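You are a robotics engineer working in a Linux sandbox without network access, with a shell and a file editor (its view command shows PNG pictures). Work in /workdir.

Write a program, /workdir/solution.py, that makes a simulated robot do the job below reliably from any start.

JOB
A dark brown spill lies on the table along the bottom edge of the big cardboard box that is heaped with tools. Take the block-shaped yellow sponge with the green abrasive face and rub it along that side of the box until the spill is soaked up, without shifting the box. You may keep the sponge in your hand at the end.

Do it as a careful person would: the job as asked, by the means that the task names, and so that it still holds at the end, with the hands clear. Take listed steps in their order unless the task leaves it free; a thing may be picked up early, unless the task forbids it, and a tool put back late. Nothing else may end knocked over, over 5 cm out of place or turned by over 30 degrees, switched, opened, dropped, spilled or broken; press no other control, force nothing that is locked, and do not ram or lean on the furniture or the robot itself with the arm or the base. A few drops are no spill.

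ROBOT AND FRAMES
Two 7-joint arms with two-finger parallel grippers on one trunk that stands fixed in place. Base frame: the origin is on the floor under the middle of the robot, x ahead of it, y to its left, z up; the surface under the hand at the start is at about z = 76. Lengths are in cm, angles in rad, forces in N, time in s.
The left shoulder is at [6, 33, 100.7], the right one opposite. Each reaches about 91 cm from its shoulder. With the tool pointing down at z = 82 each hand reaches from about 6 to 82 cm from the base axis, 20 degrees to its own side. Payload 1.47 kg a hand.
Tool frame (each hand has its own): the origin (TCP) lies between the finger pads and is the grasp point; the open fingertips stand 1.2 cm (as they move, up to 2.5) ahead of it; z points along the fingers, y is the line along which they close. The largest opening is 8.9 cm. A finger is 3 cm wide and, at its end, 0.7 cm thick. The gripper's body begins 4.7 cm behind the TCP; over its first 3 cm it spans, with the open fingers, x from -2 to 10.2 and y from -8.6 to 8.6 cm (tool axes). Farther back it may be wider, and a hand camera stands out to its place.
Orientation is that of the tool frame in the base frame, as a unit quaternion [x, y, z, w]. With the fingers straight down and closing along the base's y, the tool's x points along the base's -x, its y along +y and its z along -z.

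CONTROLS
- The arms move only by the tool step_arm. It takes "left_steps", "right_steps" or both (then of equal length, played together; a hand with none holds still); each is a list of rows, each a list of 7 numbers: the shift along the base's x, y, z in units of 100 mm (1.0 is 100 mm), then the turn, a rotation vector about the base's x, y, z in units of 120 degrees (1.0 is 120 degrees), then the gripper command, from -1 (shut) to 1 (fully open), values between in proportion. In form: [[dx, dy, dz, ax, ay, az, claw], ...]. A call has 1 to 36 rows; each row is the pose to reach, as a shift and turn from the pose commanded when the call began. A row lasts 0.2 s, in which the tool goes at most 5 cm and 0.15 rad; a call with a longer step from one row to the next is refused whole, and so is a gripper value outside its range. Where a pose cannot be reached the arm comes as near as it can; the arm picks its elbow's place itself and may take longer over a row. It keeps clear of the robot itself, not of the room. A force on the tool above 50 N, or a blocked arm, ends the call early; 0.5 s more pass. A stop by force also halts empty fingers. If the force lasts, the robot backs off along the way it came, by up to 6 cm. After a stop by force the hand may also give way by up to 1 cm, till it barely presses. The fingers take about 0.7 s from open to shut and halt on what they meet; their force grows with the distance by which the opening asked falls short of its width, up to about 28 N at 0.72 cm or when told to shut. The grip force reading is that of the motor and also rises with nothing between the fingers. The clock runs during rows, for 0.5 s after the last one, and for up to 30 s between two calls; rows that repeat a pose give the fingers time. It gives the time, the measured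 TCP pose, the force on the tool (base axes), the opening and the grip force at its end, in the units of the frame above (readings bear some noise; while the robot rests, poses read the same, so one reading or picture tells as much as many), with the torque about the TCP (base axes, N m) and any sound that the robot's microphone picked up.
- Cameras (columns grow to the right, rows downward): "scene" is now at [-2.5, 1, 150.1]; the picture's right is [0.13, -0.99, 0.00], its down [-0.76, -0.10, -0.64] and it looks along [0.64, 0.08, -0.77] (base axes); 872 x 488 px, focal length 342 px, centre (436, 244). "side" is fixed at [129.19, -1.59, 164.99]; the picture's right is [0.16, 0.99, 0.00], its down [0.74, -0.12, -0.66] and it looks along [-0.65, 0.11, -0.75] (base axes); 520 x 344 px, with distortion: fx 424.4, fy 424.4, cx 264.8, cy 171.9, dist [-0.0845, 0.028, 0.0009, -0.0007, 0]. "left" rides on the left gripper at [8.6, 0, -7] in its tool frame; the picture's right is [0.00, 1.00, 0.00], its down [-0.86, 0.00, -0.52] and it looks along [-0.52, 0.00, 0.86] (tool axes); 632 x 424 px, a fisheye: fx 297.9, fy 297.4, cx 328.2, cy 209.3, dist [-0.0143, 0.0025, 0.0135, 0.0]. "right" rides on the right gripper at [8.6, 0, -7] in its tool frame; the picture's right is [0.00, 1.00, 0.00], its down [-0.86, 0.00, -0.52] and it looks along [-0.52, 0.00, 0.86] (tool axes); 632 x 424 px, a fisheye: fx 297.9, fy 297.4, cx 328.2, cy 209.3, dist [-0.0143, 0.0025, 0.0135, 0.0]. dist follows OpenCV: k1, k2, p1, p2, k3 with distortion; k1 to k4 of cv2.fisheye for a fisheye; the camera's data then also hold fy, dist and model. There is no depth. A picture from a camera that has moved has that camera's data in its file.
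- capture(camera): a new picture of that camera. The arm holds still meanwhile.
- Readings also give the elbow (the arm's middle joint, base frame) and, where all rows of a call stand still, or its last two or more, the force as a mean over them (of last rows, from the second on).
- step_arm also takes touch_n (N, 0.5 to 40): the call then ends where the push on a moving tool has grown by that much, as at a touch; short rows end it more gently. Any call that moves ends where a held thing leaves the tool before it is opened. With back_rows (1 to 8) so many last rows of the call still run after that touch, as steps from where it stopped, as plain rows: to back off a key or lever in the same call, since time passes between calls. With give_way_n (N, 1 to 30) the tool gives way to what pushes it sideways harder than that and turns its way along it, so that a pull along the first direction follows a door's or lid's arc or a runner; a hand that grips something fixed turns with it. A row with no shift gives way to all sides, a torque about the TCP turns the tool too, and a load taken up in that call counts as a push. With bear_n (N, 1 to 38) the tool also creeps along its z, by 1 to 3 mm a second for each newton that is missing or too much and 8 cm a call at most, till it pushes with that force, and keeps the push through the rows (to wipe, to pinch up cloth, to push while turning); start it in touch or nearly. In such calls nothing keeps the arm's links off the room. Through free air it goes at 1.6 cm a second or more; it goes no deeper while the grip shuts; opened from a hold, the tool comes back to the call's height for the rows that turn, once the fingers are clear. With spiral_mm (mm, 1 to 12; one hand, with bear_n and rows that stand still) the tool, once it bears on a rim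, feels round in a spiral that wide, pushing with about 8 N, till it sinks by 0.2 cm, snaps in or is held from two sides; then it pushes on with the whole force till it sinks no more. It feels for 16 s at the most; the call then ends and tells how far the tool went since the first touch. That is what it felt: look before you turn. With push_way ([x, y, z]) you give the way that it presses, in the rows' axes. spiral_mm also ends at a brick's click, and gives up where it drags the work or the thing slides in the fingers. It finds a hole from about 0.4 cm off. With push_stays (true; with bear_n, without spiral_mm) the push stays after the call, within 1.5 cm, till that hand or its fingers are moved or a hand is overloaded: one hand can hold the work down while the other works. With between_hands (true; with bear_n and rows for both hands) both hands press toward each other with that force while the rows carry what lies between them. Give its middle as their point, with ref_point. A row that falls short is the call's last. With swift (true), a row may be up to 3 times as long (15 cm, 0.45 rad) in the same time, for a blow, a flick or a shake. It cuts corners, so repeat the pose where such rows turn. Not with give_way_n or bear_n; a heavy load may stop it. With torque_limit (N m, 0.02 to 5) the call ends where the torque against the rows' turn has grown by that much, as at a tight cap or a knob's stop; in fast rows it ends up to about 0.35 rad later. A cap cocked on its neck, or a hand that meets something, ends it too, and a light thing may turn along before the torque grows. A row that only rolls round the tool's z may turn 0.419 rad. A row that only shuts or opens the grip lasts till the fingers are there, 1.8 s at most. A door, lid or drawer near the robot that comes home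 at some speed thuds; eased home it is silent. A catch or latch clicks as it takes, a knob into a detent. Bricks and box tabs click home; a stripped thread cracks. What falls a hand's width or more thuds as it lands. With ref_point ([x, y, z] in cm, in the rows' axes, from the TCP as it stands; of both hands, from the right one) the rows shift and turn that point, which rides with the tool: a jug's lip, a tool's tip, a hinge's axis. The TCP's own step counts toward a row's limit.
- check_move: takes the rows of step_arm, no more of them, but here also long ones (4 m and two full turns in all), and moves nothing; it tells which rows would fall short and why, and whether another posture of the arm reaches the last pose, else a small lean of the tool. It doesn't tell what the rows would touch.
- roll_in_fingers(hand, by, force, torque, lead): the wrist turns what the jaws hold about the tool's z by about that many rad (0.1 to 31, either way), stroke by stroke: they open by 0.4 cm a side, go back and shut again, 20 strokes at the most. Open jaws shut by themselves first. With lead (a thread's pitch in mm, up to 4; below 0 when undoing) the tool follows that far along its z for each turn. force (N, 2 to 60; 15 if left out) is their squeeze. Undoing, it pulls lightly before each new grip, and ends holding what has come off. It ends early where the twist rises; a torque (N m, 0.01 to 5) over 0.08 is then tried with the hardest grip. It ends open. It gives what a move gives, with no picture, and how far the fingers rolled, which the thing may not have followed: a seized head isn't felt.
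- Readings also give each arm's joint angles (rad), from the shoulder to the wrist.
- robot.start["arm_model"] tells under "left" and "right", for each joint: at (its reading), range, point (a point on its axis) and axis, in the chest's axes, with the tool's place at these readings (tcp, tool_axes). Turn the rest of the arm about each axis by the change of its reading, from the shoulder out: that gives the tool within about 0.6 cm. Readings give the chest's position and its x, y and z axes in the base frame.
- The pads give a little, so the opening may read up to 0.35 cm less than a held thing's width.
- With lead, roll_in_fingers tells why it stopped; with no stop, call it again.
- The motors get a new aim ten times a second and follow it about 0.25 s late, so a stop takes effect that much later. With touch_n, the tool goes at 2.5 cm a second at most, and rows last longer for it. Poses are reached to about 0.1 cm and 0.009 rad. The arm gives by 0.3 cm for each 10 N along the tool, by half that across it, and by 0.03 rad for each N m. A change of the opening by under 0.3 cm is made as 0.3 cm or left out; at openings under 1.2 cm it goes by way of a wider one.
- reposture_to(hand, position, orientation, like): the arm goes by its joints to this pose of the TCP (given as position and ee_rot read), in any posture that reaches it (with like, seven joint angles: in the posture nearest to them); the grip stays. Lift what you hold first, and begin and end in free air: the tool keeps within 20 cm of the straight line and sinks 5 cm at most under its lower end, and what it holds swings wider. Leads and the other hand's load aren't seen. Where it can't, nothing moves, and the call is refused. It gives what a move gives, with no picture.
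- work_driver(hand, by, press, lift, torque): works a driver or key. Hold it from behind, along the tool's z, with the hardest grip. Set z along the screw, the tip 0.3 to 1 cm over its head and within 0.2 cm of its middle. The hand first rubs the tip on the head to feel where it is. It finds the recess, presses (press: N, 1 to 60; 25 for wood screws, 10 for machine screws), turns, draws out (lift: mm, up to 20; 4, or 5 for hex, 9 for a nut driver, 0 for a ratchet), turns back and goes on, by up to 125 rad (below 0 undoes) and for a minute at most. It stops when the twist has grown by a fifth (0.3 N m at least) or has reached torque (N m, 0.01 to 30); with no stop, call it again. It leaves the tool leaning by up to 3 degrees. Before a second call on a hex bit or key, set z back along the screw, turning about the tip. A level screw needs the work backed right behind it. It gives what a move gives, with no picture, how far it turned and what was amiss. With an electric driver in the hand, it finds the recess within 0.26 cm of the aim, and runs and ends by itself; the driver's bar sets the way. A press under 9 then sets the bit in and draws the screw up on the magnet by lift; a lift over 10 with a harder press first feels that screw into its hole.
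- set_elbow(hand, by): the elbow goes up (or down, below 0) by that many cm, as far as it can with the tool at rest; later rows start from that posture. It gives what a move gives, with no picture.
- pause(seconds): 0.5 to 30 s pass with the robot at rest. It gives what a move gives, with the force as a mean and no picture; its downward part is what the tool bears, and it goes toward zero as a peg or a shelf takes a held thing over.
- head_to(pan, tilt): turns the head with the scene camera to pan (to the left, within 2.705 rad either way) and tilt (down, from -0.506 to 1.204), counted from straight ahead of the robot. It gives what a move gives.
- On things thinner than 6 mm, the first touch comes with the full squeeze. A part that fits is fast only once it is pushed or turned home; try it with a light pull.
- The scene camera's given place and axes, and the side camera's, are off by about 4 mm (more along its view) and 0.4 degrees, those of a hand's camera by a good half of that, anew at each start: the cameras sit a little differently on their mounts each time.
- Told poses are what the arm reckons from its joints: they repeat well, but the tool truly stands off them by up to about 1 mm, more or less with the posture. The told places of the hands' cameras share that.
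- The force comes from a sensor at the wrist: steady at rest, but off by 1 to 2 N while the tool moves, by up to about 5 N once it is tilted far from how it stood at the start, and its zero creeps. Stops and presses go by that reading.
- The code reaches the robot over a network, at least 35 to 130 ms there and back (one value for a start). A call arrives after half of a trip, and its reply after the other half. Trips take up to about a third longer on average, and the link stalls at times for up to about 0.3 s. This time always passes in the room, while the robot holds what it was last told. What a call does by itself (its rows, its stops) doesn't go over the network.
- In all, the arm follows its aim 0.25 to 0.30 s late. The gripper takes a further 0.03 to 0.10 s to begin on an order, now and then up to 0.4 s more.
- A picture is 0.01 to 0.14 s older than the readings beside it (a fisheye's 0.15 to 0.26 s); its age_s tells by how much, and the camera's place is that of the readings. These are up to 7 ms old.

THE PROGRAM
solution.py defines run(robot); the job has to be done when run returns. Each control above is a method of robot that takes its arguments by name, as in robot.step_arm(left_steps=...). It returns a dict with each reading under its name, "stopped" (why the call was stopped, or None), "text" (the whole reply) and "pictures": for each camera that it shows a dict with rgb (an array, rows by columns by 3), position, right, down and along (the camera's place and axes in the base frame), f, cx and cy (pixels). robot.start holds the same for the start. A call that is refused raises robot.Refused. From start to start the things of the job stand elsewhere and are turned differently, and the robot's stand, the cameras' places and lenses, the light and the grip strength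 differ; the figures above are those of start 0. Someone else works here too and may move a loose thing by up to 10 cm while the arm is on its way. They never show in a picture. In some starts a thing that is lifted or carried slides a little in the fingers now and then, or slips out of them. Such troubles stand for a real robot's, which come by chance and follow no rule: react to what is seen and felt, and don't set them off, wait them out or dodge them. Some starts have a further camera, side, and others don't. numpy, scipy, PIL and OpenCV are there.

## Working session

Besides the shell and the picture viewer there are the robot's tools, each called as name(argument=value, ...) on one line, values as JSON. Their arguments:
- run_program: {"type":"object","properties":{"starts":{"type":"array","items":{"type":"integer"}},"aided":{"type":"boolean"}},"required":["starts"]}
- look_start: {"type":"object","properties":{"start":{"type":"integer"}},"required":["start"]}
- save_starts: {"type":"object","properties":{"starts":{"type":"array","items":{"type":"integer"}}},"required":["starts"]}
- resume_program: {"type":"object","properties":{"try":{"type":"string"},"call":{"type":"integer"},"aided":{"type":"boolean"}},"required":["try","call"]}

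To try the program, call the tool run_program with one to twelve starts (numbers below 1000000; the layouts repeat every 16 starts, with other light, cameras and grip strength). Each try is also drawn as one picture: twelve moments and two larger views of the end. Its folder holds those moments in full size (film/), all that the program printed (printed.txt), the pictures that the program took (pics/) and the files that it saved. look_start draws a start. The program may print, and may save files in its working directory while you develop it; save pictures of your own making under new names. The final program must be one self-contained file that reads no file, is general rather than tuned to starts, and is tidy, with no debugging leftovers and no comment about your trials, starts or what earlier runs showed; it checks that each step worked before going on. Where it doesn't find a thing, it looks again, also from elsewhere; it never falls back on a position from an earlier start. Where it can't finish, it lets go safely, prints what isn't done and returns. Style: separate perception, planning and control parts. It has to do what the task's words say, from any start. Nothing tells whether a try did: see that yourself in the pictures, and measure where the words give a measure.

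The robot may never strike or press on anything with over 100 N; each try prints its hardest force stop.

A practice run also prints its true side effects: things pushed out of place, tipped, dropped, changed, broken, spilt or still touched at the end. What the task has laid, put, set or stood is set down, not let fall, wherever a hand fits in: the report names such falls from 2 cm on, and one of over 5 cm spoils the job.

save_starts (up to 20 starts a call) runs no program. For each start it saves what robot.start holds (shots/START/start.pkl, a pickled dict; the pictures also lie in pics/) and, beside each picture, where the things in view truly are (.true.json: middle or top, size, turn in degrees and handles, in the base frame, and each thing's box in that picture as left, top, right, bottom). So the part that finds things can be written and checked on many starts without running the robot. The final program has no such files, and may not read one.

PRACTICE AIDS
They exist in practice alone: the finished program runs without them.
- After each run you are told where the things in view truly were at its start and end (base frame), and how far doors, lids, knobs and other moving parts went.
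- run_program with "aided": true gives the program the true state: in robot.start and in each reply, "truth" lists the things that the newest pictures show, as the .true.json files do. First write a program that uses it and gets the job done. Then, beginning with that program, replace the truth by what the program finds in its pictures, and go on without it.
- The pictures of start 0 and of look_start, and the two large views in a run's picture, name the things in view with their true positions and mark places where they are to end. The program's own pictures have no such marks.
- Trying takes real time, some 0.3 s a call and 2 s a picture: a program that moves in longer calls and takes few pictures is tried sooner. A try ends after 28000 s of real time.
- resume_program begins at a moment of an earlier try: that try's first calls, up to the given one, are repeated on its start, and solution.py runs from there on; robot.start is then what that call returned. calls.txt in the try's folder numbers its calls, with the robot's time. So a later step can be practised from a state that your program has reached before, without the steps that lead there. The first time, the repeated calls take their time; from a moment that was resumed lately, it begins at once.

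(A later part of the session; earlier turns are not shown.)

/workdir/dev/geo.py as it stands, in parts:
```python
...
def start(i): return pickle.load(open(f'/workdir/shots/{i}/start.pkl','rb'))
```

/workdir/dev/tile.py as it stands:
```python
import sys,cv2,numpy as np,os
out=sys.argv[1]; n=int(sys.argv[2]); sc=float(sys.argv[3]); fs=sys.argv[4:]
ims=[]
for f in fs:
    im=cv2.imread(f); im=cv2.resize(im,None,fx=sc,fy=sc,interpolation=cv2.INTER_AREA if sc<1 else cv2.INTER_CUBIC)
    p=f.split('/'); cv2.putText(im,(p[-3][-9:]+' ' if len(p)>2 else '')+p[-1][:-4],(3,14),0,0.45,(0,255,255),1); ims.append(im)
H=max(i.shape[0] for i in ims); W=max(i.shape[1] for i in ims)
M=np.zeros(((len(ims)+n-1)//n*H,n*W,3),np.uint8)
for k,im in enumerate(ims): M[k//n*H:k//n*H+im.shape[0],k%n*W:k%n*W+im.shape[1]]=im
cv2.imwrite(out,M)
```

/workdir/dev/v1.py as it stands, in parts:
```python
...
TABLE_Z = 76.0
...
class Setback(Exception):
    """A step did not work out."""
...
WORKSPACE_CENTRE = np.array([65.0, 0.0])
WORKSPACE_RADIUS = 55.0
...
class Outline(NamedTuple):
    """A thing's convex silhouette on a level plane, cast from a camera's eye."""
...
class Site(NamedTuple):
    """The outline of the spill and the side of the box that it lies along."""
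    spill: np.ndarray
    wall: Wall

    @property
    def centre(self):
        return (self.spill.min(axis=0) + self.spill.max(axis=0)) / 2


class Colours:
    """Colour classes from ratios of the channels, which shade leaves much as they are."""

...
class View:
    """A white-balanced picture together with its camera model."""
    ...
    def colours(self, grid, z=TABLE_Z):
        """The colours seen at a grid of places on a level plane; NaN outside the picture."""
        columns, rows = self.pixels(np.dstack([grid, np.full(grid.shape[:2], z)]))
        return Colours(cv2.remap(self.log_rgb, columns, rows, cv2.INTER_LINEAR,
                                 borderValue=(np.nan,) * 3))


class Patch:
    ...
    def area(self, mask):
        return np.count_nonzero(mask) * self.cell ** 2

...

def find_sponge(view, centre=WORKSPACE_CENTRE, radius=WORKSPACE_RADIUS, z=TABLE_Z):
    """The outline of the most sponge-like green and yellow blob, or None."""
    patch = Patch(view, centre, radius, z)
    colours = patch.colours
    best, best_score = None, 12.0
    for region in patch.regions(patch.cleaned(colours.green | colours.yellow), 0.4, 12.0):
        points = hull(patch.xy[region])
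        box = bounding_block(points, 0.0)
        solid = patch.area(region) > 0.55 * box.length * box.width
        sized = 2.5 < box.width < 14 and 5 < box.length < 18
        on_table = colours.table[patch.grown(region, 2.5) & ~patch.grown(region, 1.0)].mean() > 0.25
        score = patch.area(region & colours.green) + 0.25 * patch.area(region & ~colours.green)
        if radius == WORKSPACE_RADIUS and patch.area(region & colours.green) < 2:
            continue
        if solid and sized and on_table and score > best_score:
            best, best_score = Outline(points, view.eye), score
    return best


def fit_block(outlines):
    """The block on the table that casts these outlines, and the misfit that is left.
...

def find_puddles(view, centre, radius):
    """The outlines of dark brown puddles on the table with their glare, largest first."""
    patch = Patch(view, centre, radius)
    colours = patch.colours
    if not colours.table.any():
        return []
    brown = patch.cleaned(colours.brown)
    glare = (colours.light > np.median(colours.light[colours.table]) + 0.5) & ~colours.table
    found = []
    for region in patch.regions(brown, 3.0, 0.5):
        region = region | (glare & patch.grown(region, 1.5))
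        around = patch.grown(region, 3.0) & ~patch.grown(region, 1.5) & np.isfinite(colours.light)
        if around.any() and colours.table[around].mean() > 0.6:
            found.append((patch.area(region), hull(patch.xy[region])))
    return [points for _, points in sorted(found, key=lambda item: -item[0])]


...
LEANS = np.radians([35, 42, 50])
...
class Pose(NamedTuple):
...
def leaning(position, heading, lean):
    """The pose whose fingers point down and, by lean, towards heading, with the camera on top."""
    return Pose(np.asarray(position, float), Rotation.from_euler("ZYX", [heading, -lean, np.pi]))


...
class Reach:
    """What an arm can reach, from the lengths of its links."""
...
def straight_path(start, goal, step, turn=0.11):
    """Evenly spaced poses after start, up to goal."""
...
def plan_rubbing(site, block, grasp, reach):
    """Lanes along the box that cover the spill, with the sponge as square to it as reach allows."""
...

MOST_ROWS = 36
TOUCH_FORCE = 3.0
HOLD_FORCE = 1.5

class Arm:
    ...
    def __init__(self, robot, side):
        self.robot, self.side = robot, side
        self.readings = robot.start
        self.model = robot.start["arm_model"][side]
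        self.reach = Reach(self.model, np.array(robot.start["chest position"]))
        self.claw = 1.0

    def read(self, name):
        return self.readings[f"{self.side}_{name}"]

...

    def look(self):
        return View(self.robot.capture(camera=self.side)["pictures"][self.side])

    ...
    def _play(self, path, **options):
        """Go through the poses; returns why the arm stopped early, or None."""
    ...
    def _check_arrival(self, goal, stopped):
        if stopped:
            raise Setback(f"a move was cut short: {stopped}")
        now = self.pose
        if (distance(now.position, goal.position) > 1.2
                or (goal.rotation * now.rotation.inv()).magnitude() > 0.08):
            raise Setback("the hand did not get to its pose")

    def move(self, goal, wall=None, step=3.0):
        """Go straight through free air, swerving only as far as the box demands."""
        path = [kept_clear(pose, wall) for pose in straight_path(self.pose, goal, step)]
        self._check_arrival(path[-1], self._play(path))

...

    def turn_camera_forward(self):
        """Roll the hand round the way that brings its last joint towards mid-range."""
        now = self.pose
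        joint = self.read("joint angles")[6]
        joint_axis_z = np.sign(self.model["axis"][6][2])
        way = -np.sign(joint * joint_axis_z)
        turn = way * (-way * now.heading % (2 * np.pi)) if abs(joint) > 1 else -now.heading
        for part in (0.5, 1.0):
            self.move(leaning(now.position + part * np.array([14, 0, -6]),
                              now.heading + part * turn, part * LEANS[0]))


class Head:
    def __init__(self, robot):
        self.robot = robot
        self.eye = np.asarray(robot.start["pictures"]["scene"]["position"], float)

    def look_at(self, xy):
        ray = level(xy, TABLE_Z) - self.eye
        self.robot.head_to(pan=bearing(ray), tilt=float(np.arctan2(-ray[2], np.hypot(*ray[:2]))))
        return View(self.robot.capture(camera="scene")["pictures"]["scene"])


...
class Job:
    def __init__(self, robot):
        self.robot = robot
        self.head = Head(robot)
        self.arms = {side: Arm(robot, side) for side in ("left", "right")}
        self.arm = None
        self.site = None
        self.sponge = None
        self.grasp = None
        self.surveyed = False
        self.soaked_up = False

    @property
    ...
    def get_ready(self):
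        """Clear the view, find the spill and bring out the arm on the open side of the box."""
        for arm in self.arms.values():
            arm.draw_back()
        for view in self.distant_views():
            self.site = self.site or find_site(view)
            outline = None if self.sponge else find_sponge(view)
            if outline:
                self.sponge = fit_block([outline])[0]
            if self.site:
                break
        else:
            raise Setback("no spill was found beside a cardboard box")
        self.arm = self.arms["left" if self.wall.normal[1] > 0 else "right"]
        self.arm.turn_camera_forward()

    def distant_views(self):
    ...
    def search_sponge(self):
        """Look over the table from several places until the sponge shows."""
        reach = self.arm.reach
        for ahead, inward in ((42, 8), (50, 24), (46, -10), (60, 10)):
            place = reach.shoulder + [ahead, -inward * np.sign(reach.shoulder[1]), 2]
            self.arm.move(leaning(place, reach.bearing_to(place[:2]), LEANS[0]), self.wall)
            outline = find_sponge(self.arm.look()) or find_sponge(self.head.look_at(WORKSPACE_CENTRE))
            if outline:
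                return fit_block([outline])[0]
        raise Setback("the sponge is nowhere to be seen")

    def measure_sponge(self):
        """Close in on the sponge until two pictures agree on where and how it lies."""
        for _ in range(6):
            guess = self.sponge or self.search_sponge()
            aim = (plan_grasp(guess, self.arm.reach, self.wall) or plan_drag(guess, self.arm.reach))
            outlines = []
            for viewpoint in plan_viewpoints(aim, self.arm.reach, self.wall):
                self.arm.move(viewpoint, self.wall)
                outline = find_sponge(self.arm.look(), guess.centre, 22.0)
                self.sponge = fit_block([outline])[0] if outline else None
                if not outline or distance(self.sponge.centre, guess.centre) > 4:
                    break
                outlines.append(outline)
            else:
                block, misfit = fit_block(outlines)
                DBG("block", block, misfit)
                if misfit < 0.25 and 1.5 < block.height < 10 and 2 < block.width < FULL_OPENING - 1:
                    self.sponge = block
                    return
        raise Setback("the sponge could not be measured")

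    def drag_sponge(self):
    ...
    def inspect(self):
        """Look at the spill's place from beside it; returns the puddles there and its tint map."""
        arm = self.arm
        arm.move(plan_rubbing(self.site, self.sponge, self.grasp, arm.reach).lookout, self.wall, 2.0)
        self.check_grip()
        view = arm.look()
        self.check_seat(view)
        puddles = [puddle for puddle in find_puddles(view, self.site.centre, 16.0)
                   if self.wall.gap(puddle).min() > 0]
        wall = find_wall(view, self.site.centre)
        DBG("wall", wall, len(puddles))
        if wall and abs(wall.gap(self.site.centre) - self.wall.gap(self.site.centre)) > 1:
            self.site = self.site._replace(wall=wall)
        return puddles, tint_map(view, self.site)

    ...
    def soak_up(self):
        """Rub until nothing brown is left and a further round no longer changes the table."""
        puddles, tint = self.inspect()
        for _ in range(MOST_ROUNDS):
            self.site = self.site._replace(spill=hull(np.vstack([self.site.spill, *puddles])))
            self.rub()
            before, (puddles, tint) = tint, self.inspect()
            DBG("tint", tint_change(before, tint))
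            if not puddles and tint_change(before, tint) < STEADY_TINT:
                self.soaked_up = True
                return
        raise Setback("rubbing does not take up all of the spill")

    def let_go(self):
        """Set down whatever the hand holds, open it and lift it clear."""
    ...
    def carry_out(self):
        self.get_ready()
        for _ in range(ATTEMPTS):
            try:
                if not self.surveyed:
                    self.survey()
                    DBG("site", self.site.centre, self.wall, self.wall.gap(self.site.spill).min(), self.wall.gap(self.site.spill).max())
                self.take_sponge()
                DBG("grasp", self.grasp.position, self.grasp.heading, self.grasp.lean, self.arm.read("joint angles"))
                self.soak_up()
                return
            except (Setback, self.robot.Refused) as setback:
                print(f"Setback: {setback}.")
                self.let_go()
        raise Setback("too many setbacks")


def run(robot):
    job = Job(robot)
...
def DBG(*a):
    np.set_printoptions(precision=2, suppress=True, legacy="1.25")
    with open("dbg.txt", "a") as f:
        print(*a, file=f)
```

```bash
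cd /workdir; sed -n 365,395p dev/v1.py; python3 -c "
import sys; sys.path.insert(0,'dev')
from geo import *
s=start(5); m=s['arm_model']['right']
import numpy as np
np.set_printoptions(precision=3,suppress=True)
for k,v in m.items(): print(k, np.array(v) if not isinstance(v,str) else v)
m=s['arm_model']['left']
print(np.array(m['range']), np.array(m['at']))
"
```

```text
    """The pose whose fingers point down and, by lean, towards heading, with the camera on top."""
    return Pose(np.asarray(position, float), Rotation.from_euler("ZYX", [heading, -lean, np.pi]))


def tip_drop(lean):
    """How far the lowest corner of the fingertips lies under the TCP."""
    return TIP_AHEAD * np.cos(lean) + FINGER_HALF_WIDTH * np.sin(lean)


class Reach:
    """What an arm can reach, from the lengths of its links."""

    def __init__(self, model, chest):
        joints = np.array(model["point"])
        self.shoulder = joints[0] + chest
        self.span = distance(joints[3], joints[1]) + distance(joints[5], joints[3])
        wrist_to_tool = np.array(model["tcp"]) - joints[5]
        self.hand_length = abs(wrist_to_tool @ np.array(model["axis"][6]))
        self.wrist_offset = np.sqrt(wrist_to_tool @ wrist_to_tool - self.hand_length ** 2)

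    def spare(self, pose):
        """How much farther the arm could stretch at this pose."""
        tool_z = pose.rotation.apply(UP)
        to_wrist = pose.position - self.hand_length * tool_z - self.shoulder
        along = to_wrist @ tool_z
        across = distance(to_wrist, along * tool_z)
        return self.span - np.hypot(along, across - self.wrist_offset)

    def bearing_to(self, xy):
        return bearing(xy - self.shoulder[:2])

at [ 1.414 -0.539 -0.822  2.088 -0.388  1.451 -2.423]
range [[-3.054  3.054]
 [-2.025  2.059]
 [-3.054  3.054]
 [-0.052  3.159]
 [-3.054  3.054]
 [-1.658  3.107]
 [-3.054  3.054]]
point [[  6.   -33.     0.  ]
 [  6.   -33.     0.  ]
 [  3.65 -47.86  25.14]
 [  7.93 -45.43  26.98]
 [ 36.12 -24.71  29.98]
 [ 36.12 -24.71  29.98]
 [ 41.84 -19.72  20.28]]
axis [[ 0.     0.     1.   ]
 [-0.988  0.156  0.   ]
 [-0.08  -0.507  0.858]
 [-0.574  0.727  0.376]
 [ 0.748  0.653 -0.12 ]
 [-0.657  0.753  0.   ]
 [-0.001 -0.    -1.   ]]
slides [False False False False False False False]
tcp [ 41.83 -19.73   5.3 ]
tool_axes [[-1.     0.001  0.001]
 [ 0.001  1.    -0.   ]
 [-0.001 -0.    -1.   ]]
[[-3.054  3.054]
 [-2.025  2.059]
 [-3.054  3.054]
 [-0.052  3.159]
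 [-3.054  3.054]
 [-1.658  3.107]
 [-3.054  3.054]] [ 1.027 -0.174 -0.498  1.961 -0.086  1.334 -2.586]
```

```bash
cd /workdir; cp dev/v1.py dev/v2.py; python3 - <<'EOF'
p='dev/v2.py'; s=open(p).read()
def rep(a,b):
    global s
    assert s.count(a)==1,(s.count(a),a)
    s=s.replace(a,b)

rep('''def find_sponge(view, centre=WORKSPACE_CENTRE, radius=WORKSPACE_RADIUS, z=TABLE_Z):
    """The outline of the most sponge-like green and yellow blob, or None."""
''','''def find_sponge(view, centre, radius, z=TABLE_Z, least_green=0.0):
    """The outline of the most sponge-like green and yellow blob, or None."""
''')
rep('''        score = patch.area(region & colours.green) + 0.25 * patch.area(region & ~colours.green)
        if radius == WORKSPACE_RADIUS and patch.area(region & colours.green) < 2:
            continue
        if solid and sized and on_table and score > best_score:
            best, best_score = Outline(points, view.eye), score
    return best
''','''        green = patch.area(region & colours.green)
        score = green + 0.25 * patch.area(region & ~colours.green)
        if solid and sized and on_table and green >= least_green and score > best_score:
            best, best_score = Outline(points, view.eye), score
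    return best
''')
rep('''def find_puddles(view, centre, radius):''','''def spot_sponge(view):
    """A rough block for the sponge, wherever the view shows it on the table, or None."""
    outline = find_sponge(view, WORKSPACE_CENTRE, WORKSPACE_RADIUS, least_green=2.0)
    return outline and fit_block([outline])[0]


def find_puddles(view, centre, radius):''')

rep('''MOST_ROWS = 36
''','''MOST_ROWS = 36
EASY_JOINTS = [0.0, 0.0, 0.0, 2.2, 0.0, 0.5, 0.0]
''')
i=s.index('    def turn_camera_forward(self):'); j=s.index('class Head:')
s=s[:i]+'''    def unfold(self):
        """Go to the ready pose over the open table, with all joints in their easy range."""
        ready = leaning(self.reach.shoulder * [1, 0.75, 1] + [48, 0, 1], 0.0, LEANS[0])
        now = self.pose
        if now.position[2] < ready.position[2] - 3:
            self._play(straight_path(now, Pose(ready.position, now.rotation), 3.0))
        self.readings = self.robot.reposture_to(
            hand=self.side, position=ready.position.tolist(),
            orientation=ready.rotation.as_quat().tolist(), like=EASY_JOINTS)
        self._check_arrival(ready, self.readings["stopped"])
        DBG("unfold", np.array(self.read("joint angles")))


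'''+s[j:]
rep('''    def look(self):
        return View(self.robot.capture(camera=self.side)''','''    @property
    def twisted(self):
        """Whether shoulder or wrist have flipped over, which costs reach."""
        return np.abs(np.subtract(self.read("joint angles"), EASY_JOINTS)).max() > 1.6

    def look(self):
        return View(self.robot.capture(camera=self.side)''')
rep('''        self.model = robot.start["arm_model"][side]
        self.reach = Reach(self.model, np.array(robot.start["chest position"]))
''','''        self.reach = Reach(robot.start["arm_model"][side], np.array(robot.start["chest position"]))
''')
rep('''            outline = None if self.sponge else find_sponge(view)
            if outline:
                self.sponge = fit_block([outline])[0]
''','''            self.sponge = self.sponge or spot_sponge(view)
''')
rep('''        self.arm.turn_camera_forward()
''','''        self.arm.unfold()
        DBG("ready", self.site.centre, self.wall, self.sponge)
''')
rep('''            outline = find_sponge(self.arm.look()) or find_sponge(self.head.look_at(WORKSPACE_CENTRE))
            if outline:
                return fit_block([outline])[0]
''','''            block = spot_sponge(self.arm.look()) or spot_sponge(self.head.look_at(WORKSPACE_CENTRE))
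            if block:
                return block
''')
rep('''        raise Setback("the sponge could not be measured")
''','''        self.sponge = None
        raise Setback("the sponge could not be measured")
''')
rep('''        arm.move(plan_rubbing(self.site, self.sponge, self.grasp, arm.reach).lookout, self.wall, 2.0)
''','''        lookout = plan_rubbing(self.site, self.sponge, self.grasp, arm.reach).lookout
        arm.move(lookout, self.wall, 2.0)
        DBG("lookout", np.array(arm.read("joint angles")), arm.read("opening"), arm.read("grip_force"))
        if arm.twisted and arm.holds_something:
            arm.unfold()
            arm.move(lookout, self.wall, 2.0)
''')
rep('''                self.soaked_up = True
''','')
rep('''        self.soaked_up = False
''','')
rep('''                print(f"Setback: {setback}.")
                self.let_go()
''','''                print(f"Setback: {setback}.")
                DBG("SETBACK", setback)
                self.let_go()
                if self.arm.twisted:
                    self.arm.unfold()
''')
open(p,'w').write(s)
EOF
cp dev/v2.py solution.py; python3 -c "import solution"
```

```text
(no output)
```

run_program(starts=[101,104,106,107,109,110,111,116])

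```text
start 101: the program ran to its end; ended at 86 s after 39 calls; force stops 0; side effects: none; picture: runs/009_start101/film.png
truly, at the start (base frame, cm): sponge middle [53.5, -26.2, 77.6]; banana box middle [75.1, 44.9, 88.0], turned -90.0 degrees; rack strap pack middle [57.6, 31.7, 95.4], turned -90.0 degrees; wall plug box middle [58.8, 34.0, 90.1], turned -89.0 degrees; curtain ring bag middle [55.3, 40.9, 96.6], turned -91.0 degrees; tube patch box middle [61.5, 39.4, 94.9], turned -92.0 degrees; tube spanner middle [64.3, 35.9, 95.9], turned -88.0 degrees; nail box middle [58.8, 34.4, 81.3], turned -89.0 degrees; eye bolt middle [61.0, 45.1, 96.4], turned -82.0 degrees; pulley block middle [56.7, 48.8, 92.7], turned -90.0 degrees; drill plug middle [68.6, 39.8, 91.4], turned -100.0 degrees; rubber sheet roll middle [72.1, 32.2, 86.1], turned -86.0 degrees; torn carton middle [65.2, 44.8, 94.3], turned -87.0 degrees; staple box middle [62.1, 46.6, 83.0], turned -90.0 degrees; hex key wallet middle [68.6, 48.6, 95.5], turned -98.0 degrees; sander start button middle [60.0, 55.0, 100.5], slid to -0.0 (shut 0.0, open 0.3)
truly, at the end (base frame, cm): sponge middle [62.3, 4.3, 81.9]; banana box middle [75.1, 44.9, 88.0], turned -90.0 degrees; curtain ring bag middle [55.3, 40.9, 96.6], turned -91.0 degrees; rack strap pack middle [57.6, 31.7, 95.4], turned -90.0 degrees; rubber sheet roll middle [72.1, 32.2, 86.1], turned -86.0 degrees; nail box middle [58.8, 34.4, 81.3], turned -89.0 degrees; wall plug box middle [58.8, 34.0, 90.1], turned -89.0 degrees; tube spanner middle [64.3, 35.9, 95.9], turned -88.0 degrees; tube patch box middle [61.5, 39.4, 94.9], turned -92.0 degrees; pulley block middle [56.7, 48.8, 92.7], turned -90.0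 degrees; drill plug middle [68.6, 39.8, 91.4], turned -100.0 degrees; sander start button middle [60.0, 55.0, 100.5], slid to -0.0 (shut 0.0, open 0.3); steel rod middle [91.6, 29.5, 99.1], turned -6.0 degrees; drill cord middle [82.4, 36.6, 96.1]; torn carton middle [65.2, 44.8, 94.3], turned -87.0 degrees; drill trigger middle [91.1, 31.9, 97.0], slid to -0.0 (shut 0.0, open 0.7)
truly, parts that move: sander start button slides from 0 (shut) to 3 (open) mm: -0 at the start, -0 to -0 on the way, -0 at the end; drill trigger slides from 0 (shut) to 7 (open) mm: -0 at the start, -0 to -0 on the way, -0 at the end
Done: the spill is soaked up; the sponge stays in the hand, clear of the box.

start 104: the program ran to its end; ended at 81 s after 39 calls; force stops 0; side effects: none; picture: runs/009_start104/film.png
truly, at the start (base frame, cm): sponge middle [55.0, -10.6, 77.6]; banana box middle [75.1, 39.9, 88.0], turned -90.0 degrees; rack strap pack middle [57.6, 26.7, 95.4], turned -90.0 degrees; wall plug box middle [58.8, 29.0, 90.1], turned -89.0 degrees; curtain ring bag middle [55.3, 35.9, 96.6], turned -91.0 degrees; tube patch box middle [61.5, 34.4, 94.9], turned -92.0 degrees; tube spanner middle [64.3, 30.9, 95.9], turned -88.0 degrees; nail box middle [58.8, 29.4, 81.3], turned -89.0 degrees; eye bolt middle [61.0, 40.1, 96.4], turned -82.0 degrees; pulley block middle [56.7, 43.8, 92.7], turned -90.0 degrees; rubber sheet roll middle [72.1, 27.2, 86.1], turned -86.0 degrees; torn carton middle [65.2, 39.8, 94.3], turned -87.0 degrees; staple box middle [62.1, 41.6, 83.0], turned -90.0 degrees; sander start button middle [60.0, 50.0, 100.5], slid to -0.0 (shut 0.0, open 0.3); hex key wallet middle [68.6, 43.6, 95.5], turned -98.0 degrees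; wire brush middle [78.5, -44.0, 78.0], turned -88.0 degrees
truly, at the end (base frame, cm): sponge middle [62.2, -0.5, 81.8]; banana box middle [75.1, 39.9, 88.0], turned -90.0 degrees; curtain ring bag middle [55.3, 35.9, 96.6], turned -91.0 degrees; rack strap pack middle [57.6, 26.7, 95.4], turned -90.0 degrees; rubber sheet roll middle [72.1, 27.2, 86.1], turned -86.0 degrees; nail box middle [58.8, 29.4, 81.3], turned -89.0 degrees; wall plug box middle [58.8, 29.0, 90.1], turned -89.0 degrees; pulley block middle [56.7, 43.8, 92.7], turned -90.0 degrees; tube patch box middle [61.5, 34.4, 94.9], turned -92.0 degrees; eye bolt middle [61.0, 40.1, 96.4], turned -82.0 degrees; tube spanner middle [64.3, 30.9, 95.9], turned -88.0 degrees; sander start button middle [60.0, 50.0, 100.5], slid to -0.0 (shut 0.0, open 0.3); drill chuck middle [75.2, 34.1, 89.5], turned to 0.0 degrees (shut 0.0, open 360.0); torn carton middle [65.2, 39.8, 94.3], turned -87.0 degrees; steel rod middle [91.6, 24.5, 99.1], turned -6.0 degrees; drill cord middle [82.4, 31.6, 96.1]
truly, parts that move: sander start button slides from 0 (shut) to 3 (open) mm: -0 at the start, -0 to -0 on the way, -0 at the end; sander rotor turns from 0 (shut) to 360 (open) degrees: -0 at the start, -0 to -0 on the way, -0 at the end; drill chuck turns from 0 (shut) to 360 (open) degrees: 0 at the start, 0 to 0 on the way, 0 at the end
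Done: the spill is soaked up; the sponge stays in the hand, clear of the box.

start 106: the program ran to its end; ended at 85 s after 39 calls; force stops 0; side effects: none; picture: runs/009_start106/film.png
truly, at the start (base frame, cm): sponge middle [60.2, -27.7, 77.6]; banana box middle [80.1, 39.9, 88.0], turned -90.0 degrees; rack strap pack middle [62.6, 26.7, 95.4], turned -90.0 degrees; curtain ring bag middle [60.3, 35.9, 96.6], turned -91.0 degrees; wall plug box middle [63.8, 29.0, 90.1], turned -89.0 degrees; tube patch box middle [66.5, 34.4, 94.9], turned -92.0 degrees; tube spanner middle [69.3, 30.9, 95.9], turned -88.0 degrees; nail box middle [63.8, 29.4, 81.3], turned -89.0 degrees; eye bolt middle [66.0, 40.1, 96.4], turned -82.0 degrees; pulley block middle [61.7, 43.8, 92.7], turned -90.0 degrees
truly, at the end (base frame, cm): sponge middle [67.2, 0.0, 81.7]; banana box middle [80.1, 39.9, 88.0], turned -90.0 degrees; rubber sheet roll middle [77.1, 27.2, 86.1], turned -86.0 degrees; rack strap pack middle [62.6, 26.7, 95.4], turned -90.0 degrees; nail box middle [63.8, 29.4, 81.3], turned -89.0 degrees; wall plug box middle [63.8, 29.0, 90.1], turned -89.0 degrees; curtain ring bag middle [60.3, 35.9, 96.6], turned -91.0 degrees; tube spanner middle [69.3, 30.9, 95.9], turned -88.0 degrees; tack box middle [74.8, 34.5, 83.1], turned -89.0 degrees; drill plug middle [73.6, 34.8, 91.4], turned -100.0 degrees; tube patch box middle [66.5, 34.4, 94.9], turned -92.0 degrees; pulley block middle [61.7, 43.8, 92.7], turned -90.0 degrees; drill chuck middle [80.2, 34.0, 89.5], turned to 0.0 degrees (shut 0.0, open 360.0); eye bolt middle [66.0, 40.1, 96.4], turned -82.0 degrees; steel rod middle [96.6, 24.5, 99.1], turned -6.0 degrees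; sander start button middle [65.0, 50.0, 100.5], slid to -0.0 (shut 0.0, open 0.3)
truly, parts that move: sander start button slides from 0 (shut) to 3 (open) mm: -0 at the start, -0 to -0 on the way, -0 at the end; drill chuck turns from 0 (shut) to 360 (open) degrees: 0 at the start, 0 to 0 on the way, 0 at the end
Done: the spill is soaked up; the sponge stays in the hand, clear of the box.

start 107: the program ran to its end; ended at 92 s after 43 calls; force stops 0; side effects: none; picture: runs/009_start107/film.png
truly, at the start (base frame, cm): sponge middle [74.4, -16.5, 77.6]; banana box middle [75.1, 34.9, 88.0], turned -90.0 degrees; rack strap pack middle [57.6, 21.7, 95.4], turned -90.0 degrees; curtain ring bag middle [55.3, 30.9, 96.6], turned -91.0 degrees; wall plug box middle [58.8, 24.0, 90.1], turned -89.0 degrees; tube patch box middle [61.5, 29.4, 94.9], turned -92.0 degrees; tube spanner middle [64.3, 25.9, 95.9], turned -88.0 degrees; nail box middle [58.8, 24.4, 81.3], turned -89.0 degrees; eye bolt middle [61.0, 35.1, 96.4], turned -82.0 degrees; pulley block middle [56.7, 38.8, 92.7], turned -90.0 degrees; torn carton middle [65.2, 34.8, 94.3], turned -87.0 degrees; rubber sheet roll middle [72.1, 22.2, 86.1], turned -86.0 degrees; sander start button middle [60.0, 45.0, 100.5], slid to -0.0 (shut 0.0, open 0.3); staple box middle [62.1, 36.6, 83.0], turned -90.0 degrees; hex key wallet middle [68.6, 38.6, 95.5], turned -98.0 degrees; drill chuck middle [75.2, 29.1, 89.5], turned to 0.0 degrees (shut 0.0, open 360.0)
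truly, at the end (base frame, cm): sponge middle [62.3, -5.5, 81.7]; banana box middle [75.1, 34.9, 88.0], turned -90.0 degrees; curtain ring bag middle [55.3, 30.9, 96.6], turned -91.0 degrees; rubber sheet roll middle [72.1, 22.2, 86.1], turned -86.0 degrees; rack strap pack middle [57.6, 21.7, 95.4], turned -90.0 degrees; nail box middle [58.8, 24.4, 81.3], turned -89.0 degrees; wall plug box middle [58.8, 24.0, 90.1], turned -89.0 degrees; pulley block middle [56.7, 38.8, 92.7], turned -90.0 degrees; eye bolt middle [61.0, 35.1, 96.4], turned -82.0 degrees; tube patch box middle [61.5, 29.4, 94.9], turned -92.0 degrees; sander start button middle [60.0, 45.0, 100.5], slid to -0.0 (shut 0.0, open 0.3); tube spanner middle [64.3, 25.9, 95.9], turned -88.0 degrees; drill chuck middle [75.2, 29.1, 89.5], turned to 0.0 degrees (shut 0.0, open 360.0); torn carton middle [65.2, 34.8, 94.3], turned -87.0 degrees; orbital sander middle [63.1, 47.8, 95.4], turned -90.0 degrees; steel rod middle [91.6, 19.5, 99.1], turned -6.0 degrees
truly, parts that move: sander start button slides from 0 (shut) to 3 (open) mm: -0 at the start, -0 to -0 on the way, -0 at the end; drill chuck turns from 0 (shut) to 360 (open) degrees: 0 at the start, 0 to 0 on the way, 0 at the end
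Done: the spill is soaked up; the sponge stays in the hand, clear of the box.

start 109: the program ran to its end; ended at 91 s after 39 calls; force stops 0; side effects: none; picture: runs/009_start109/film.png
truly, at the start (base frame, cm): sponge middle [76.4, -19.0, 77.6]; banana box middle [75.1, 39.9, 88.0], turned -90.0 degrees; rack strap pack middle [57.6, 26.7, 95.4], turned -90.0 degrees; curtain ring bag middle [55.3, 35.9, 96.6], turned -91.0 degrees; wall plug box middle [58.8, 29.0, 90.1], turned -89.0 degrees; tube patch box middle [61.5, 34.4, 94.9], turned -92.0 degrees; tube spanner middle [64.3, 30.9, 95.9], turned -88.0 degrees; eye bolt middle [61.0, 40.1, 96.4], turned -82.0 degrees; pulley block middle [56.7, 43.8, 92.7], turned -90.0 degrees; nail box middle [58.8, 29.4, 81.3], turned -89.0 degrees; torn carton middle [65.2, 39.8, 94.3], turned -87.0 degrees; sander start button middle [60.0, 50.0, 100.5], slid to -0.0 (shut 0.0, open 0.3); rubber sheet roll middle [72.1, 27.2, 86.1], turned -86.0 degrees; hex key wallet middle [68.6, 43.6, 95.5], turned -98.0 degrees; staple box middle [62.1, 41.6, 83.0], turned -90.0 degrees; wire rope coil middle [73.2, 45.9, 108.0], turned -90.0 degrees
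truly, at the end (base frame, cm): sponge middle [62.0, -0.6, 81.7]; banana box middle [75.1, 39.9, 88.0], turned -90.0 degrees; curtain ring bag middle [55.3, 35.9, 96.6], turned -91.0 degrees; rack strap pack middle [57.6, 26.7, 95.4], turned -90.0 degrees; rubber sheet roll middle [72.1, 27.2, 86.1], turned -86.0 degrees; nail box middle [58.8, 29.4, 81.3], turned -89.0 degrees; wall plug box middle [58.8, 29.0, 90.1], turned -89.0 degrees; pulley block middle [56.7, 43.8, 92.7], turned -90.0 degrees; tube patch box middle [61.5, 34.4, 94.9], turned -92.0 degrees; eye bolt middle [61.0, 40.1, 96.4], turned -82.0 degrees; tube spanner middle [64.3, 30.9, 95.9], turned -88.0 degrees; sander start button middle [60.0, 50.0, 100.5], slid to -0.0 (shut 0.0, open 0.3); drill chuck middle [75.2, 34.1, 89.5], turned to 0.0 degrees (shut 0.0, open 360.0); torn carton middle [65.2, 39.8, 94.3], turned -87.0 degrees; steel rod middle [91.6, 24.5, 99.1], turned -6.0 degrees; drill cord middle [82.4, 31.6, 96.1]
truly, parts that move: sander start button slides from 0 (shut) to 3 (open) mm: -0 at the start, -0 to -0 on the way, -0 at the end; drill chuck turns from 0 (shut) to 360 (open) degrees: 0 at the start, 0 to 0 on the way, 0 at the end
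Done: the spill is soaked up; the sponge stays in the hand, clear of the box.

start 110: the program ran to its end; ended at 79 s after 37 calls; force stops 0; side effects: none; picture: runs/009_start110/film.png
truly, at the start (base frame, cm): sponge middle [53.0, -31.8, 77.6]; banana box middle [70.1, 44.9, 88.0], turned -90.0 degrees; rack strap pack middle [52.6, 31.7, 95.4], turned -90.0 degrees; wall plug box middle [53.8, 34.0, 90.1], turned -89.0 degrees; tube spanner middle [59.3, 35.9, 95.9], turned -88.0 degrees; curtain ring bag middle [50.3, 40.9, 96.6], turned -91.0 degrees; tube patch box middle [56.5, 39.4, 94.9], turned -92.0 degrees; nail box middle [53.8, 34.4, 81.3], turned -89.0 degrees; rubber sheet roll middle [67.1, 32.2, 86.1], turned -86.0 degrees; eye bolt middle [56.0, 45.1, 96.4], turned -82.0 degrees; torn carton middle [60.2, 44.8, 94.3], turned -87.0 degrees; pulley block middle [51.7, 48.8, 92.7], turned -90.0 degrees; drill cord middle [77.4, 36.6, 96.1]; hex key wallet middle [63.6, 48.6, 95.5], turned -98.0 degrees; staple box middle [57.1, 46.6, 83.0], turned -90.0 degrees
truly, at the end (base frame, cm): sponge middle [57.6, 4.3, 81.8]; banana box middle [70.1, 44.9, 88.0], turned -90.0 degrees; rack strap pack middle [52.6, 31.7, 95.4], turned -90.0 degrees; curtain ring bag middle [50.3, 40.9, 96.6], turned -91.0 degrees; wall plug box middle [53.8, 34.0, 90.1], turned -89.0 degrees; rubber sheet roll middle [67.1, 32.2, 86.1], turned -86.0 degrees; tube patch box middle [56.5, 39.4, 94.9], turned -92.0 degrees; nail box middle [53.8, 34.4, 81.3], turned -89.0 degrees; pulley block middle [51.7, 48.8, 92.7], turned -90.0 degrees; tube spanner middle [59.3, 35.9, 95.9], turned -88.0 degrees; torn carton middle [60.2,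 44.8, 94.3], turned -87.0 degrees; steel rod middle [86.6, 29.5, 99.1], turned -6.0 degrees; staple box middle [57.1, 46.6, 83.0], turned -90.0 degrees; drill cord middle [77.4, 36.6, 96.1]; orbital sander middle [58.1, 57.8, 95.4], turned -90.0 degrees; wire rope coil middle [68.2, 50.9, 108.0], turned -90.0 degrees
Done: the spill is soaked up; the sponge stays in the hand, clear of the box.

start 111: the program ran to its end; ended at 79 s after 37 calls; force stops 0; side effects: none; picture: runs/009_start111/film.png
truly, at the start (base frame, cm): sponge middle [71.7, -21.5, 77.6]; banana box middle [80.1, 34.9, 88.0], turned -90.0 degrees; rack strap pack middle [62.6, 21.7, 95.4], turned -90.0 degrees; curtain ring bag middle [60.3, 30.9, 96.6], turned -91.0 degrees; wall plug box middle [63.8, 24.0, 90.1], turned -89.0 degrees; tube patch box middle [66.5, 29.4, 94.9], turned -92.0 degrees; tube spanner middle [69.3, 25.9, 95.9], turned -88.0 degrees; nail box middle [63.8, 24.4, 81.3], turned -89.0 degrees; pulley block middle [61.7, 38.8, 92.7], turned -90.0 degrees; eye bolt middle [66.0, 35.1, 96.4], turned -82.0 degrees; torn carton middle [70.2, 34.8, 94.3], turned -87.0 degrees; staple box middle [67.1, 36.6, 83.0], turned -90.0 degrees; rubber sheet roll middle [77.1, 22.2, 86.1], turned -86.0 degrees; sander start button middle [65.0, 45.0, 100.5], slid to -0.0 (shut 0.0, open 0.3); tack box middle [74.8, 29.5, 83.1], turned -89.0 degrees; hex key wallet middle [73.6, 38.6, 95.5], turned -98.0 degrees
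truly, at the end (base frame, cm): sponge middle [67.4, -5.4, 81.6]; banana box middle [80.1, 34.9, 88.0], turned -90.0 degrees; rubber sheet roll middle [77.1, 22.2, 86.1], turned -86.0 degrees; rack strap pack middle [62.6, 21.7, 95.4], turned -90.0 degrees; nail box middle [63.8, 24.4, 81.3], turned -89.0 degrees; wall plug box middle [63.8, 24.0, 90.1], turned -89.0 degrees; curtain ring bag middle [60.3, 30.9, 96.6], turned -91.0 degrees; tube spanner middle [69.3, 25.9, 95.9], turned -88.0 degrees; pulley block middle [61.7, 38.8, 92.7], turned -90.0 degrees; tack box middle [74.8, 29.5, 83.1], turned -89.0 degrees; eye bolt middle [66.0, 35.1, 96.4], turned -82.0 degrees; tube patch box middle [66.5, 29.4, 94.9], turned -92.0 degrees; sander start button middle [65.0, 45.0, 100.5], slid to -0.0 (shut 0.0, open 0.3); drill chuck middle [80.2, 29.0, 89.5], turned to 0.0 degrees (shut 0.0, open 360.0); steel rod middle [96.6, 19.5, 99.1], turned -6.0 degrees; drill cord middle [87.4, 26.6, 96.1]
truly, parts that move: sander start button slides from 0 (shut) to 3 (open) mm: -0 at the start, -0 to -0 on the way, -0 at the end; drill chuck turns from 0 (shut) to 360 (open) degrees: 0 at the start, 0 to 0 on the way, 0 at the end
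Done: the spill is soaked up; the sponge stays in the hand, clear of the box.

start 116: the program ran to its end; ended at 78 s after 37 calls; force stops 0; side effects: none; picture: runs/009_start116/film.png
truly, at the start (base frame, cm): sponge middle [80.9, -18.1, 77.6]; banana box middle [70.1, 39.9, 88.0], turned -90.0 degrees; rack strap pack middle [52.6, 26.7, 95.4], turned -90.0 degrees; curtain ring bag middle [50.3, 35.9, 96.6], turned -91.0 degrees; wall plug box middle [53.8, 29.0, 90.1], turned -89.0 degrees; tube patch box middle [56.5, 34.4, 94.9], turned -92.0 degrees; tube spanner middle [59.3, 30.9, 95.9], turned -88.0 degrees; eye bolt middle [56.0, 40.1, 96.4], turned -82.0 degrees; nail box middle [53.8, 29.4, 81.3], turned -89.0 degrees; pulley block middle [51.7, 43.8, 92.7], turned -90.0 degrees; drill plug middle [63.6, 34.8, 91.4], turned -100.0 degrees; torn carton middle [60.2, 39.8, 94.3], turned -87.0 degrees; rubber sheet roll middle [67.1, 27.2, 86.1], turned -86.0 degrees; sander start button middle [55.0, 50.0, 100.5], slid to -0.0 (shut 0.0, open 0.3); hex key wallet middle [63.6, 43.6, 95.5], turned -98.0 degrees; staple box middle [57.1, 41.6, 83.0], turned -90.0 degrees
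truly, at the end (base frame, cm): sponge middle [57.4, -0.9, 81.9]; banana box middle [70.1, 39.9, 88.0], turned -90.0 degrees; curtain ring bag middle [50.3, 35.9, 96.6], turned -91.0 degrees; rack strap pack middle [52.6, 26.7, 95.4], turned -90.0 degrees; tube patch box middle [56.5, 34.4, 94.9], turned -92.0 degrees; wall plug box middle [53.8, 29.0, 90.1], turned -89.0 degrees; pulley block middle [51.7, 43.8, 92.7], turned -90.0 degrees; eye bolt middle [56.0, 40.1, 96.4], turned -82.0 degrees; rubber sheet roll middle [67.1, 27.2, 86.1], turned -86.0 degrees; nail box middle [53.8, 29.4, 81.3], turned -89.0 degrees; tube spanner middle [59.3, 30.9, 95.9], turned -88.0 degrees; sander start button middle [55.0, 50.0, 100.5], slid to -0.0 (shut 0.0, open 0.3); torn carton middle [60.2, 39.8, 94.3], turned -87.0 degrees; tack box middle [64.8, 34.5, 83.1], turned -89.0 degrees; drill plug middle [63.6, 34.8, 91.4], turned -100.0 degrees; hex key wallet middle [63.6, 43.6, 95.5], turned -98.0 degrees
truly, parts that move: sander start button slides from 0 (shut) to 3 (open) mm: -0 at the start, -0 to -0 on the way, -0 at the end; drill chuck turns from 0 (shut) to 360 (open) degrees: 0 at the start, 0 to 0 on the way, 0 at the end
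Done: the spill is soaked up; the sponge stays in the hand, clear of the box.
```

```bash
cd /workdir; for d in runs/009_*; do echo == $d; grep -v '^rub' $d/dbg.txt | cut -c1-200 | sed 's/array//g; s/np.float64//g' | grep -E 'unfold|block|seat|grasp|lookout|tint|SETB'; done | head -120; ls runs/009_start101/pics runs/009_start101/film
```

```text
== runs/009_start101
unfold [ 0.04 -0.33  0.15  2.48 -0.16  0.39  0.33]
block Block(centre=([ 53.77, -26.15]), heading=0.2848308497350304, length=9.402061782775224, width=6.502565378384084, height=2.321652383728249) 0.053753991951456165
seat [-0.05 -0.11] -0.007 9.62 6.67
grasp [ 53.29 -26.29  79.64] 0.2848308497350305 0.6108652381980153 [0.45, 0.187, -0.18, 2.363, 2.093, 0.035, -2.087]
lookout [ 0.61  0.59 -0.08  1.76  0.97  0.43 -1.4 ] 5.04 4.0
seat [0.15 0.04] 0.007 9.56 6.19
lookout [ 0.39  0.59  0.18  1.79  0.77  0.35 -1.29] 5.0 3.8
seat [0.19 0.13] 0.003 9.62 6.22
tint 1.0108449459075928
lookout [ 0.24  0.6   0.35  1.81  0.57  0.3  -1.16] 5.0 4.0
seat [0.22 0.09] -0.004 9.67 6.26
tint 0.023099388927221298
== runs/009_start104
unfold [ 0.03 -0.33  0.16  2.48 -0.16  0.39  0.33]
block Block(centre=([ 54.6 , -10.42]), heading=1.320444416704135, length=9.110992887926097, width=6.136762402469781, height=2.9859205686878876) 0.05097837913520224
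seat [0.15 0.16] -0.013 9.03 6.22
grasp [ 54.48 -10.9   79.64] 1.320444416704135 0.6108652381980154 [0.225, 0.316, 0.093, 2.194, 1.073, 0.55, -1.937]
lookout [ 0.41  0.51  0.07  1.88  0.94  0.42 -1.49] 4.77 4.5
seat [0.06 0.58] -0.002 8.79 5.64
lookout [ 0.21  0.53  0.29  1.9   0.76  0.36 -1.38] 4.81 4.3
seat [-0.09  0.41] -0.009 8.84 5.64
tint 0.7685173749923706
lookout [ 0.05  0.56  0.47  1.92  0.58  0.3  -1.27] 4.81 4.9
seat [-0.1   0.65] -0.007 8.87 5.64
tint 0.02642679587006569
== runs/009_start106
unfold [ 0.07 -0.33  0.12  2.48 -0.19  0.4   0.35]
block Block(centre=([ 60.46, -27.46]), heading=0.4537231987576058, length=9.173022647251498, width=6.11783129841323, height=3.796245300679522) 0.06823114745208497
seat [0.06 0.08] 0.006 9.21 6.26
grasp [ 60.01 -27.68  79.64] 0.4537231987576059 0.6108652381980154 [0.016, 0.309, 0.159, 2.238, 1.515, 0.119, -1.78]
lookout [ 0.42  0.63  0.07  1.72  0.79  0.34 -1.18] 4.75 4.9
seat [0.2  0.56] 0.022 8.89 5.69
lookout [ 0.26  0.64  0.25  1.75  0.57  0.27 -1.04] 4.75 4.7
seat [0.22 0.4 ] -0.006 8.92 5.74
tint 0.8934018611907959
lookout [ 0.13  0.66  0.39  1.77  0.37  0.24 -0.91] 4.75 4.1
seat [0.19 0.53] 0.014 8.96 5.74
tint 0.022584334015846252
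== runs/009_start107
unfold [ 0.07 -0.32  0.12  2.47 -0.18  0.4   0.33]
block Block(centre=([ 74.77, -16.24]), heading=2.8998332550525614, length=9.255943748879709, width=6.370759988729794, height=2.74815304118911) 0.2802409747695237
block Block(centre=([ 74.69, -16.29]), heading=2.887394714781655, length=9.193196404568923, width=6.242270800340254, height=3.3127419856400566) 0.08646483361955826
seat [ 0.08 -0.  ] 0.0 9.32 6.47
grasp [ 74.21 -16.16  79.64] -0.2541979388081378 0.6108652381980154 [0.874, 0.852, -0.67, 1.705, 0.342, 0.237, 0.45]
lookout [-0.36  0.63  0.79  2.    0.11  0.25 -0.99] 4.81 4.2
seat [0.17 0.24] 0.02 9.07 5.83
lookout [-0.4   0.66  0.84  2.01  0.01  0.26 -0.93] 4.81 4.9
seat [0.17 0.19] 0.015 9.13 5.87
tint 0.984139621257782
lookout [-0.43  0.68  0.86  2.   -0.06  0.26 -0.88] 4.81 4.5
seat [0.22 0.12] 0.005 9.11 5.87
tint 0.01924467459321022
== runs/009_start109
unfold [ 0.04 -0.33  0.14  2.47 -0.17  0.4   0.33]
block Block(centre=([ 76.66, -19.21]), heading=2.532775477014476, length=9.341035520858263, width=6.255898492404916, height=3.451187773976622) 0.06382076206639291
seat [-0.2   0.06] -0.005 9.43 6.45
grasp [ 76.25 -18.93  79.64] -0.6088171765753174 0.6108652381980155 [0.85, 0.969, -0.75, 1.496, 0.145, 0.499, 0.951]
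lookout [-0.3   0.71  0.82  1.95 -0.2   0.24 -0.68] 4.84 4.1
seat [-0.12 -0.03] 0.006 9.03 5.8
lookout [-0.3   0.71  0.82  1.95 -0.21  0.24 -0.68] 4.84 4.3
seat [ 0.18 -0.15] -0.01 9.04 5.82
tint 0.8885392546653748
lookout [-0.31  0.71  0.82  1.94 -0.21  0.24 -0.67] 4.84 4.8
seat [-0.04 -0.09] -0.012 9.15 5.91
tint 0.021548153832554817
== runs/009_start110
unfold [ 0.06 -0.33  0.12  2.48 -0.17  0.39  0.33]
block Block(centre=([ 53.16, -32.02]), heading=1.0338439458609292, length=9.38459100606836, width=6.403473984339533, height=2.8060240538037364) 0.07237159333657166
seat [ 0.   -0.15] 0.006 9.74 6.64
grasp [ 52.9  -32.45  79.64] 1.0338439458609292 0.6108652381980154 [0.058, 0.187, -0.218, 2.363, 1.124, 0.679, -2.124]
lookout [ 0.59  0.47  0.02  1.96  1.03  0.33 -1.46] 4.92 4.3
seat [ 0.37 -0.01] -0.013 9.44 6.09
lookout [ 0.39  0.47  0.24  1.97  0.88  0.26 -1.36] 4.92 4.7
seat [ 0.44 -0.02] -0.011 9.49 6.09
tint 0.7946176528930664
lookout [ 0.24  0.49  0.39  1.99  0.7   0.22 -1.24] 4.92 3.9
seat [ 0.4  -0.01] -0.009 9.42 6.13
tint 0.0303668025881052
== runs/009_start111
unfold [ 0.07 -0.33  0.12  2.48 -0.17  0.4   0.33]
block Block(centre=([ 71.72, -21.56]), heading=0.5514452535281728, length=9.442643916657968, width=6.400882744156067, height=2.5874536215444093) 0.06750497951214927
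seat [ 0.08 -0.03] -0.008 9.7 6.61
grasp [ 71.29 -21.83  79.64] 0.5514452535281729 0.6108652381980152 [0.166, 0.586, 0.023, 1.848, 0.986, 0.239, -1.29]
lookout [ 0.21  0.6   0.15  1.74  0.8   0.5  -1.46] 4.92 4.3
seat [0.17 0.34] -0.001 9.45 6.13
lookout [ 0.08  0.61  0.3   1.76  0.66  0.45 -1.39] 4.79 4.9
seat [0.17 0.38] -0.013 9.46 6.09
tint 0.9940823316574097
lookout [-0.01  0.63  0.41  1.77  0.54  0.42 -1.3 ] 4.69 4.6
seat [0.21 0.37] -0.005 9.38 6.0
tint 0.028159741312265396
== runs/009_start116
unfold [ 0.   -0.33  0.18  2.48 -0.13  0.39  0.3 ]
block Block(centre=([ 80.96, -18.42]), heading=2.765852888053379, length=9.408878960520944, width=6.499395128704245, height=2.1290824864422255) 0.05993266642614082
seat [ 0.04 -0.11] 0.003 9.81 6.99
grasp [ 80.5  -18.23  79.64] -0.37573976553641475 0.6108652381980153 [0.745, 1.054, -0.712, 1.335, 0.37, 0.456, 0.559]
lookout [-0.28  0.56  0.81  2.14  0.14  0.14 -0.91] 5.0 4.2
seat [ 0.16 -0.11] -0.008 9.82 6.36
lookout [-0.32  0.57  0.84  2.14  0.04  0.14 -0.83] 4.88 4.2
seat [ 0.28 -0.29] -0.018 9.77 6.31
tint 0.8658738136291504
lookout [-0.34  0.59  0.86  2.13 -0.06  0.15 -0.76] 4.97 4.4
seat [ 0.12 -0.  ] -0.01 9.88 6.36
tint 0.037026602774858475
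runs/009_start101/film:
00_0s.png
01_6s.png
02_13s.png
03_20s.png
04_26s.png
05_33s.png
06_49s.png
07_56s.png
08_61s.png
09_68s.png
10_84s.png
11_86s.png

runs/009_start101/pics:
000_left.json
000_left.png
000_right.json
000_right.png
000_scene.json
000_scene.png
000_side.json
000_side.png
007_scene.json
007_scene.png
011_right.json
011_right.png
013_right.json
013_right.png
015_right.json
015_right.png
020_right.json
020_right.png
025_right.json
025_right.png
038_right.json
038_right.png
051_right.json
051_right.png
```

```bash
cd /workdir; cat > dev/ends.py <<'EOF'
import sys,glob,subprocess
fs=[]
for d in sorted(glob.glob('runs/%s_*'%sys.argv[1])):
    p=sorted(glob.glob(d+'/pics/*_right.png'))
    if len(sys.argv)>2: fs.append(p[-3])
    fs.append(p[-1])
subprocess.run(['python3','dev/tile.py','dev/t.png','4','0.55',*fs])
EOF
python3 dev/ends.py 009 both
```

```text
(no output)
```

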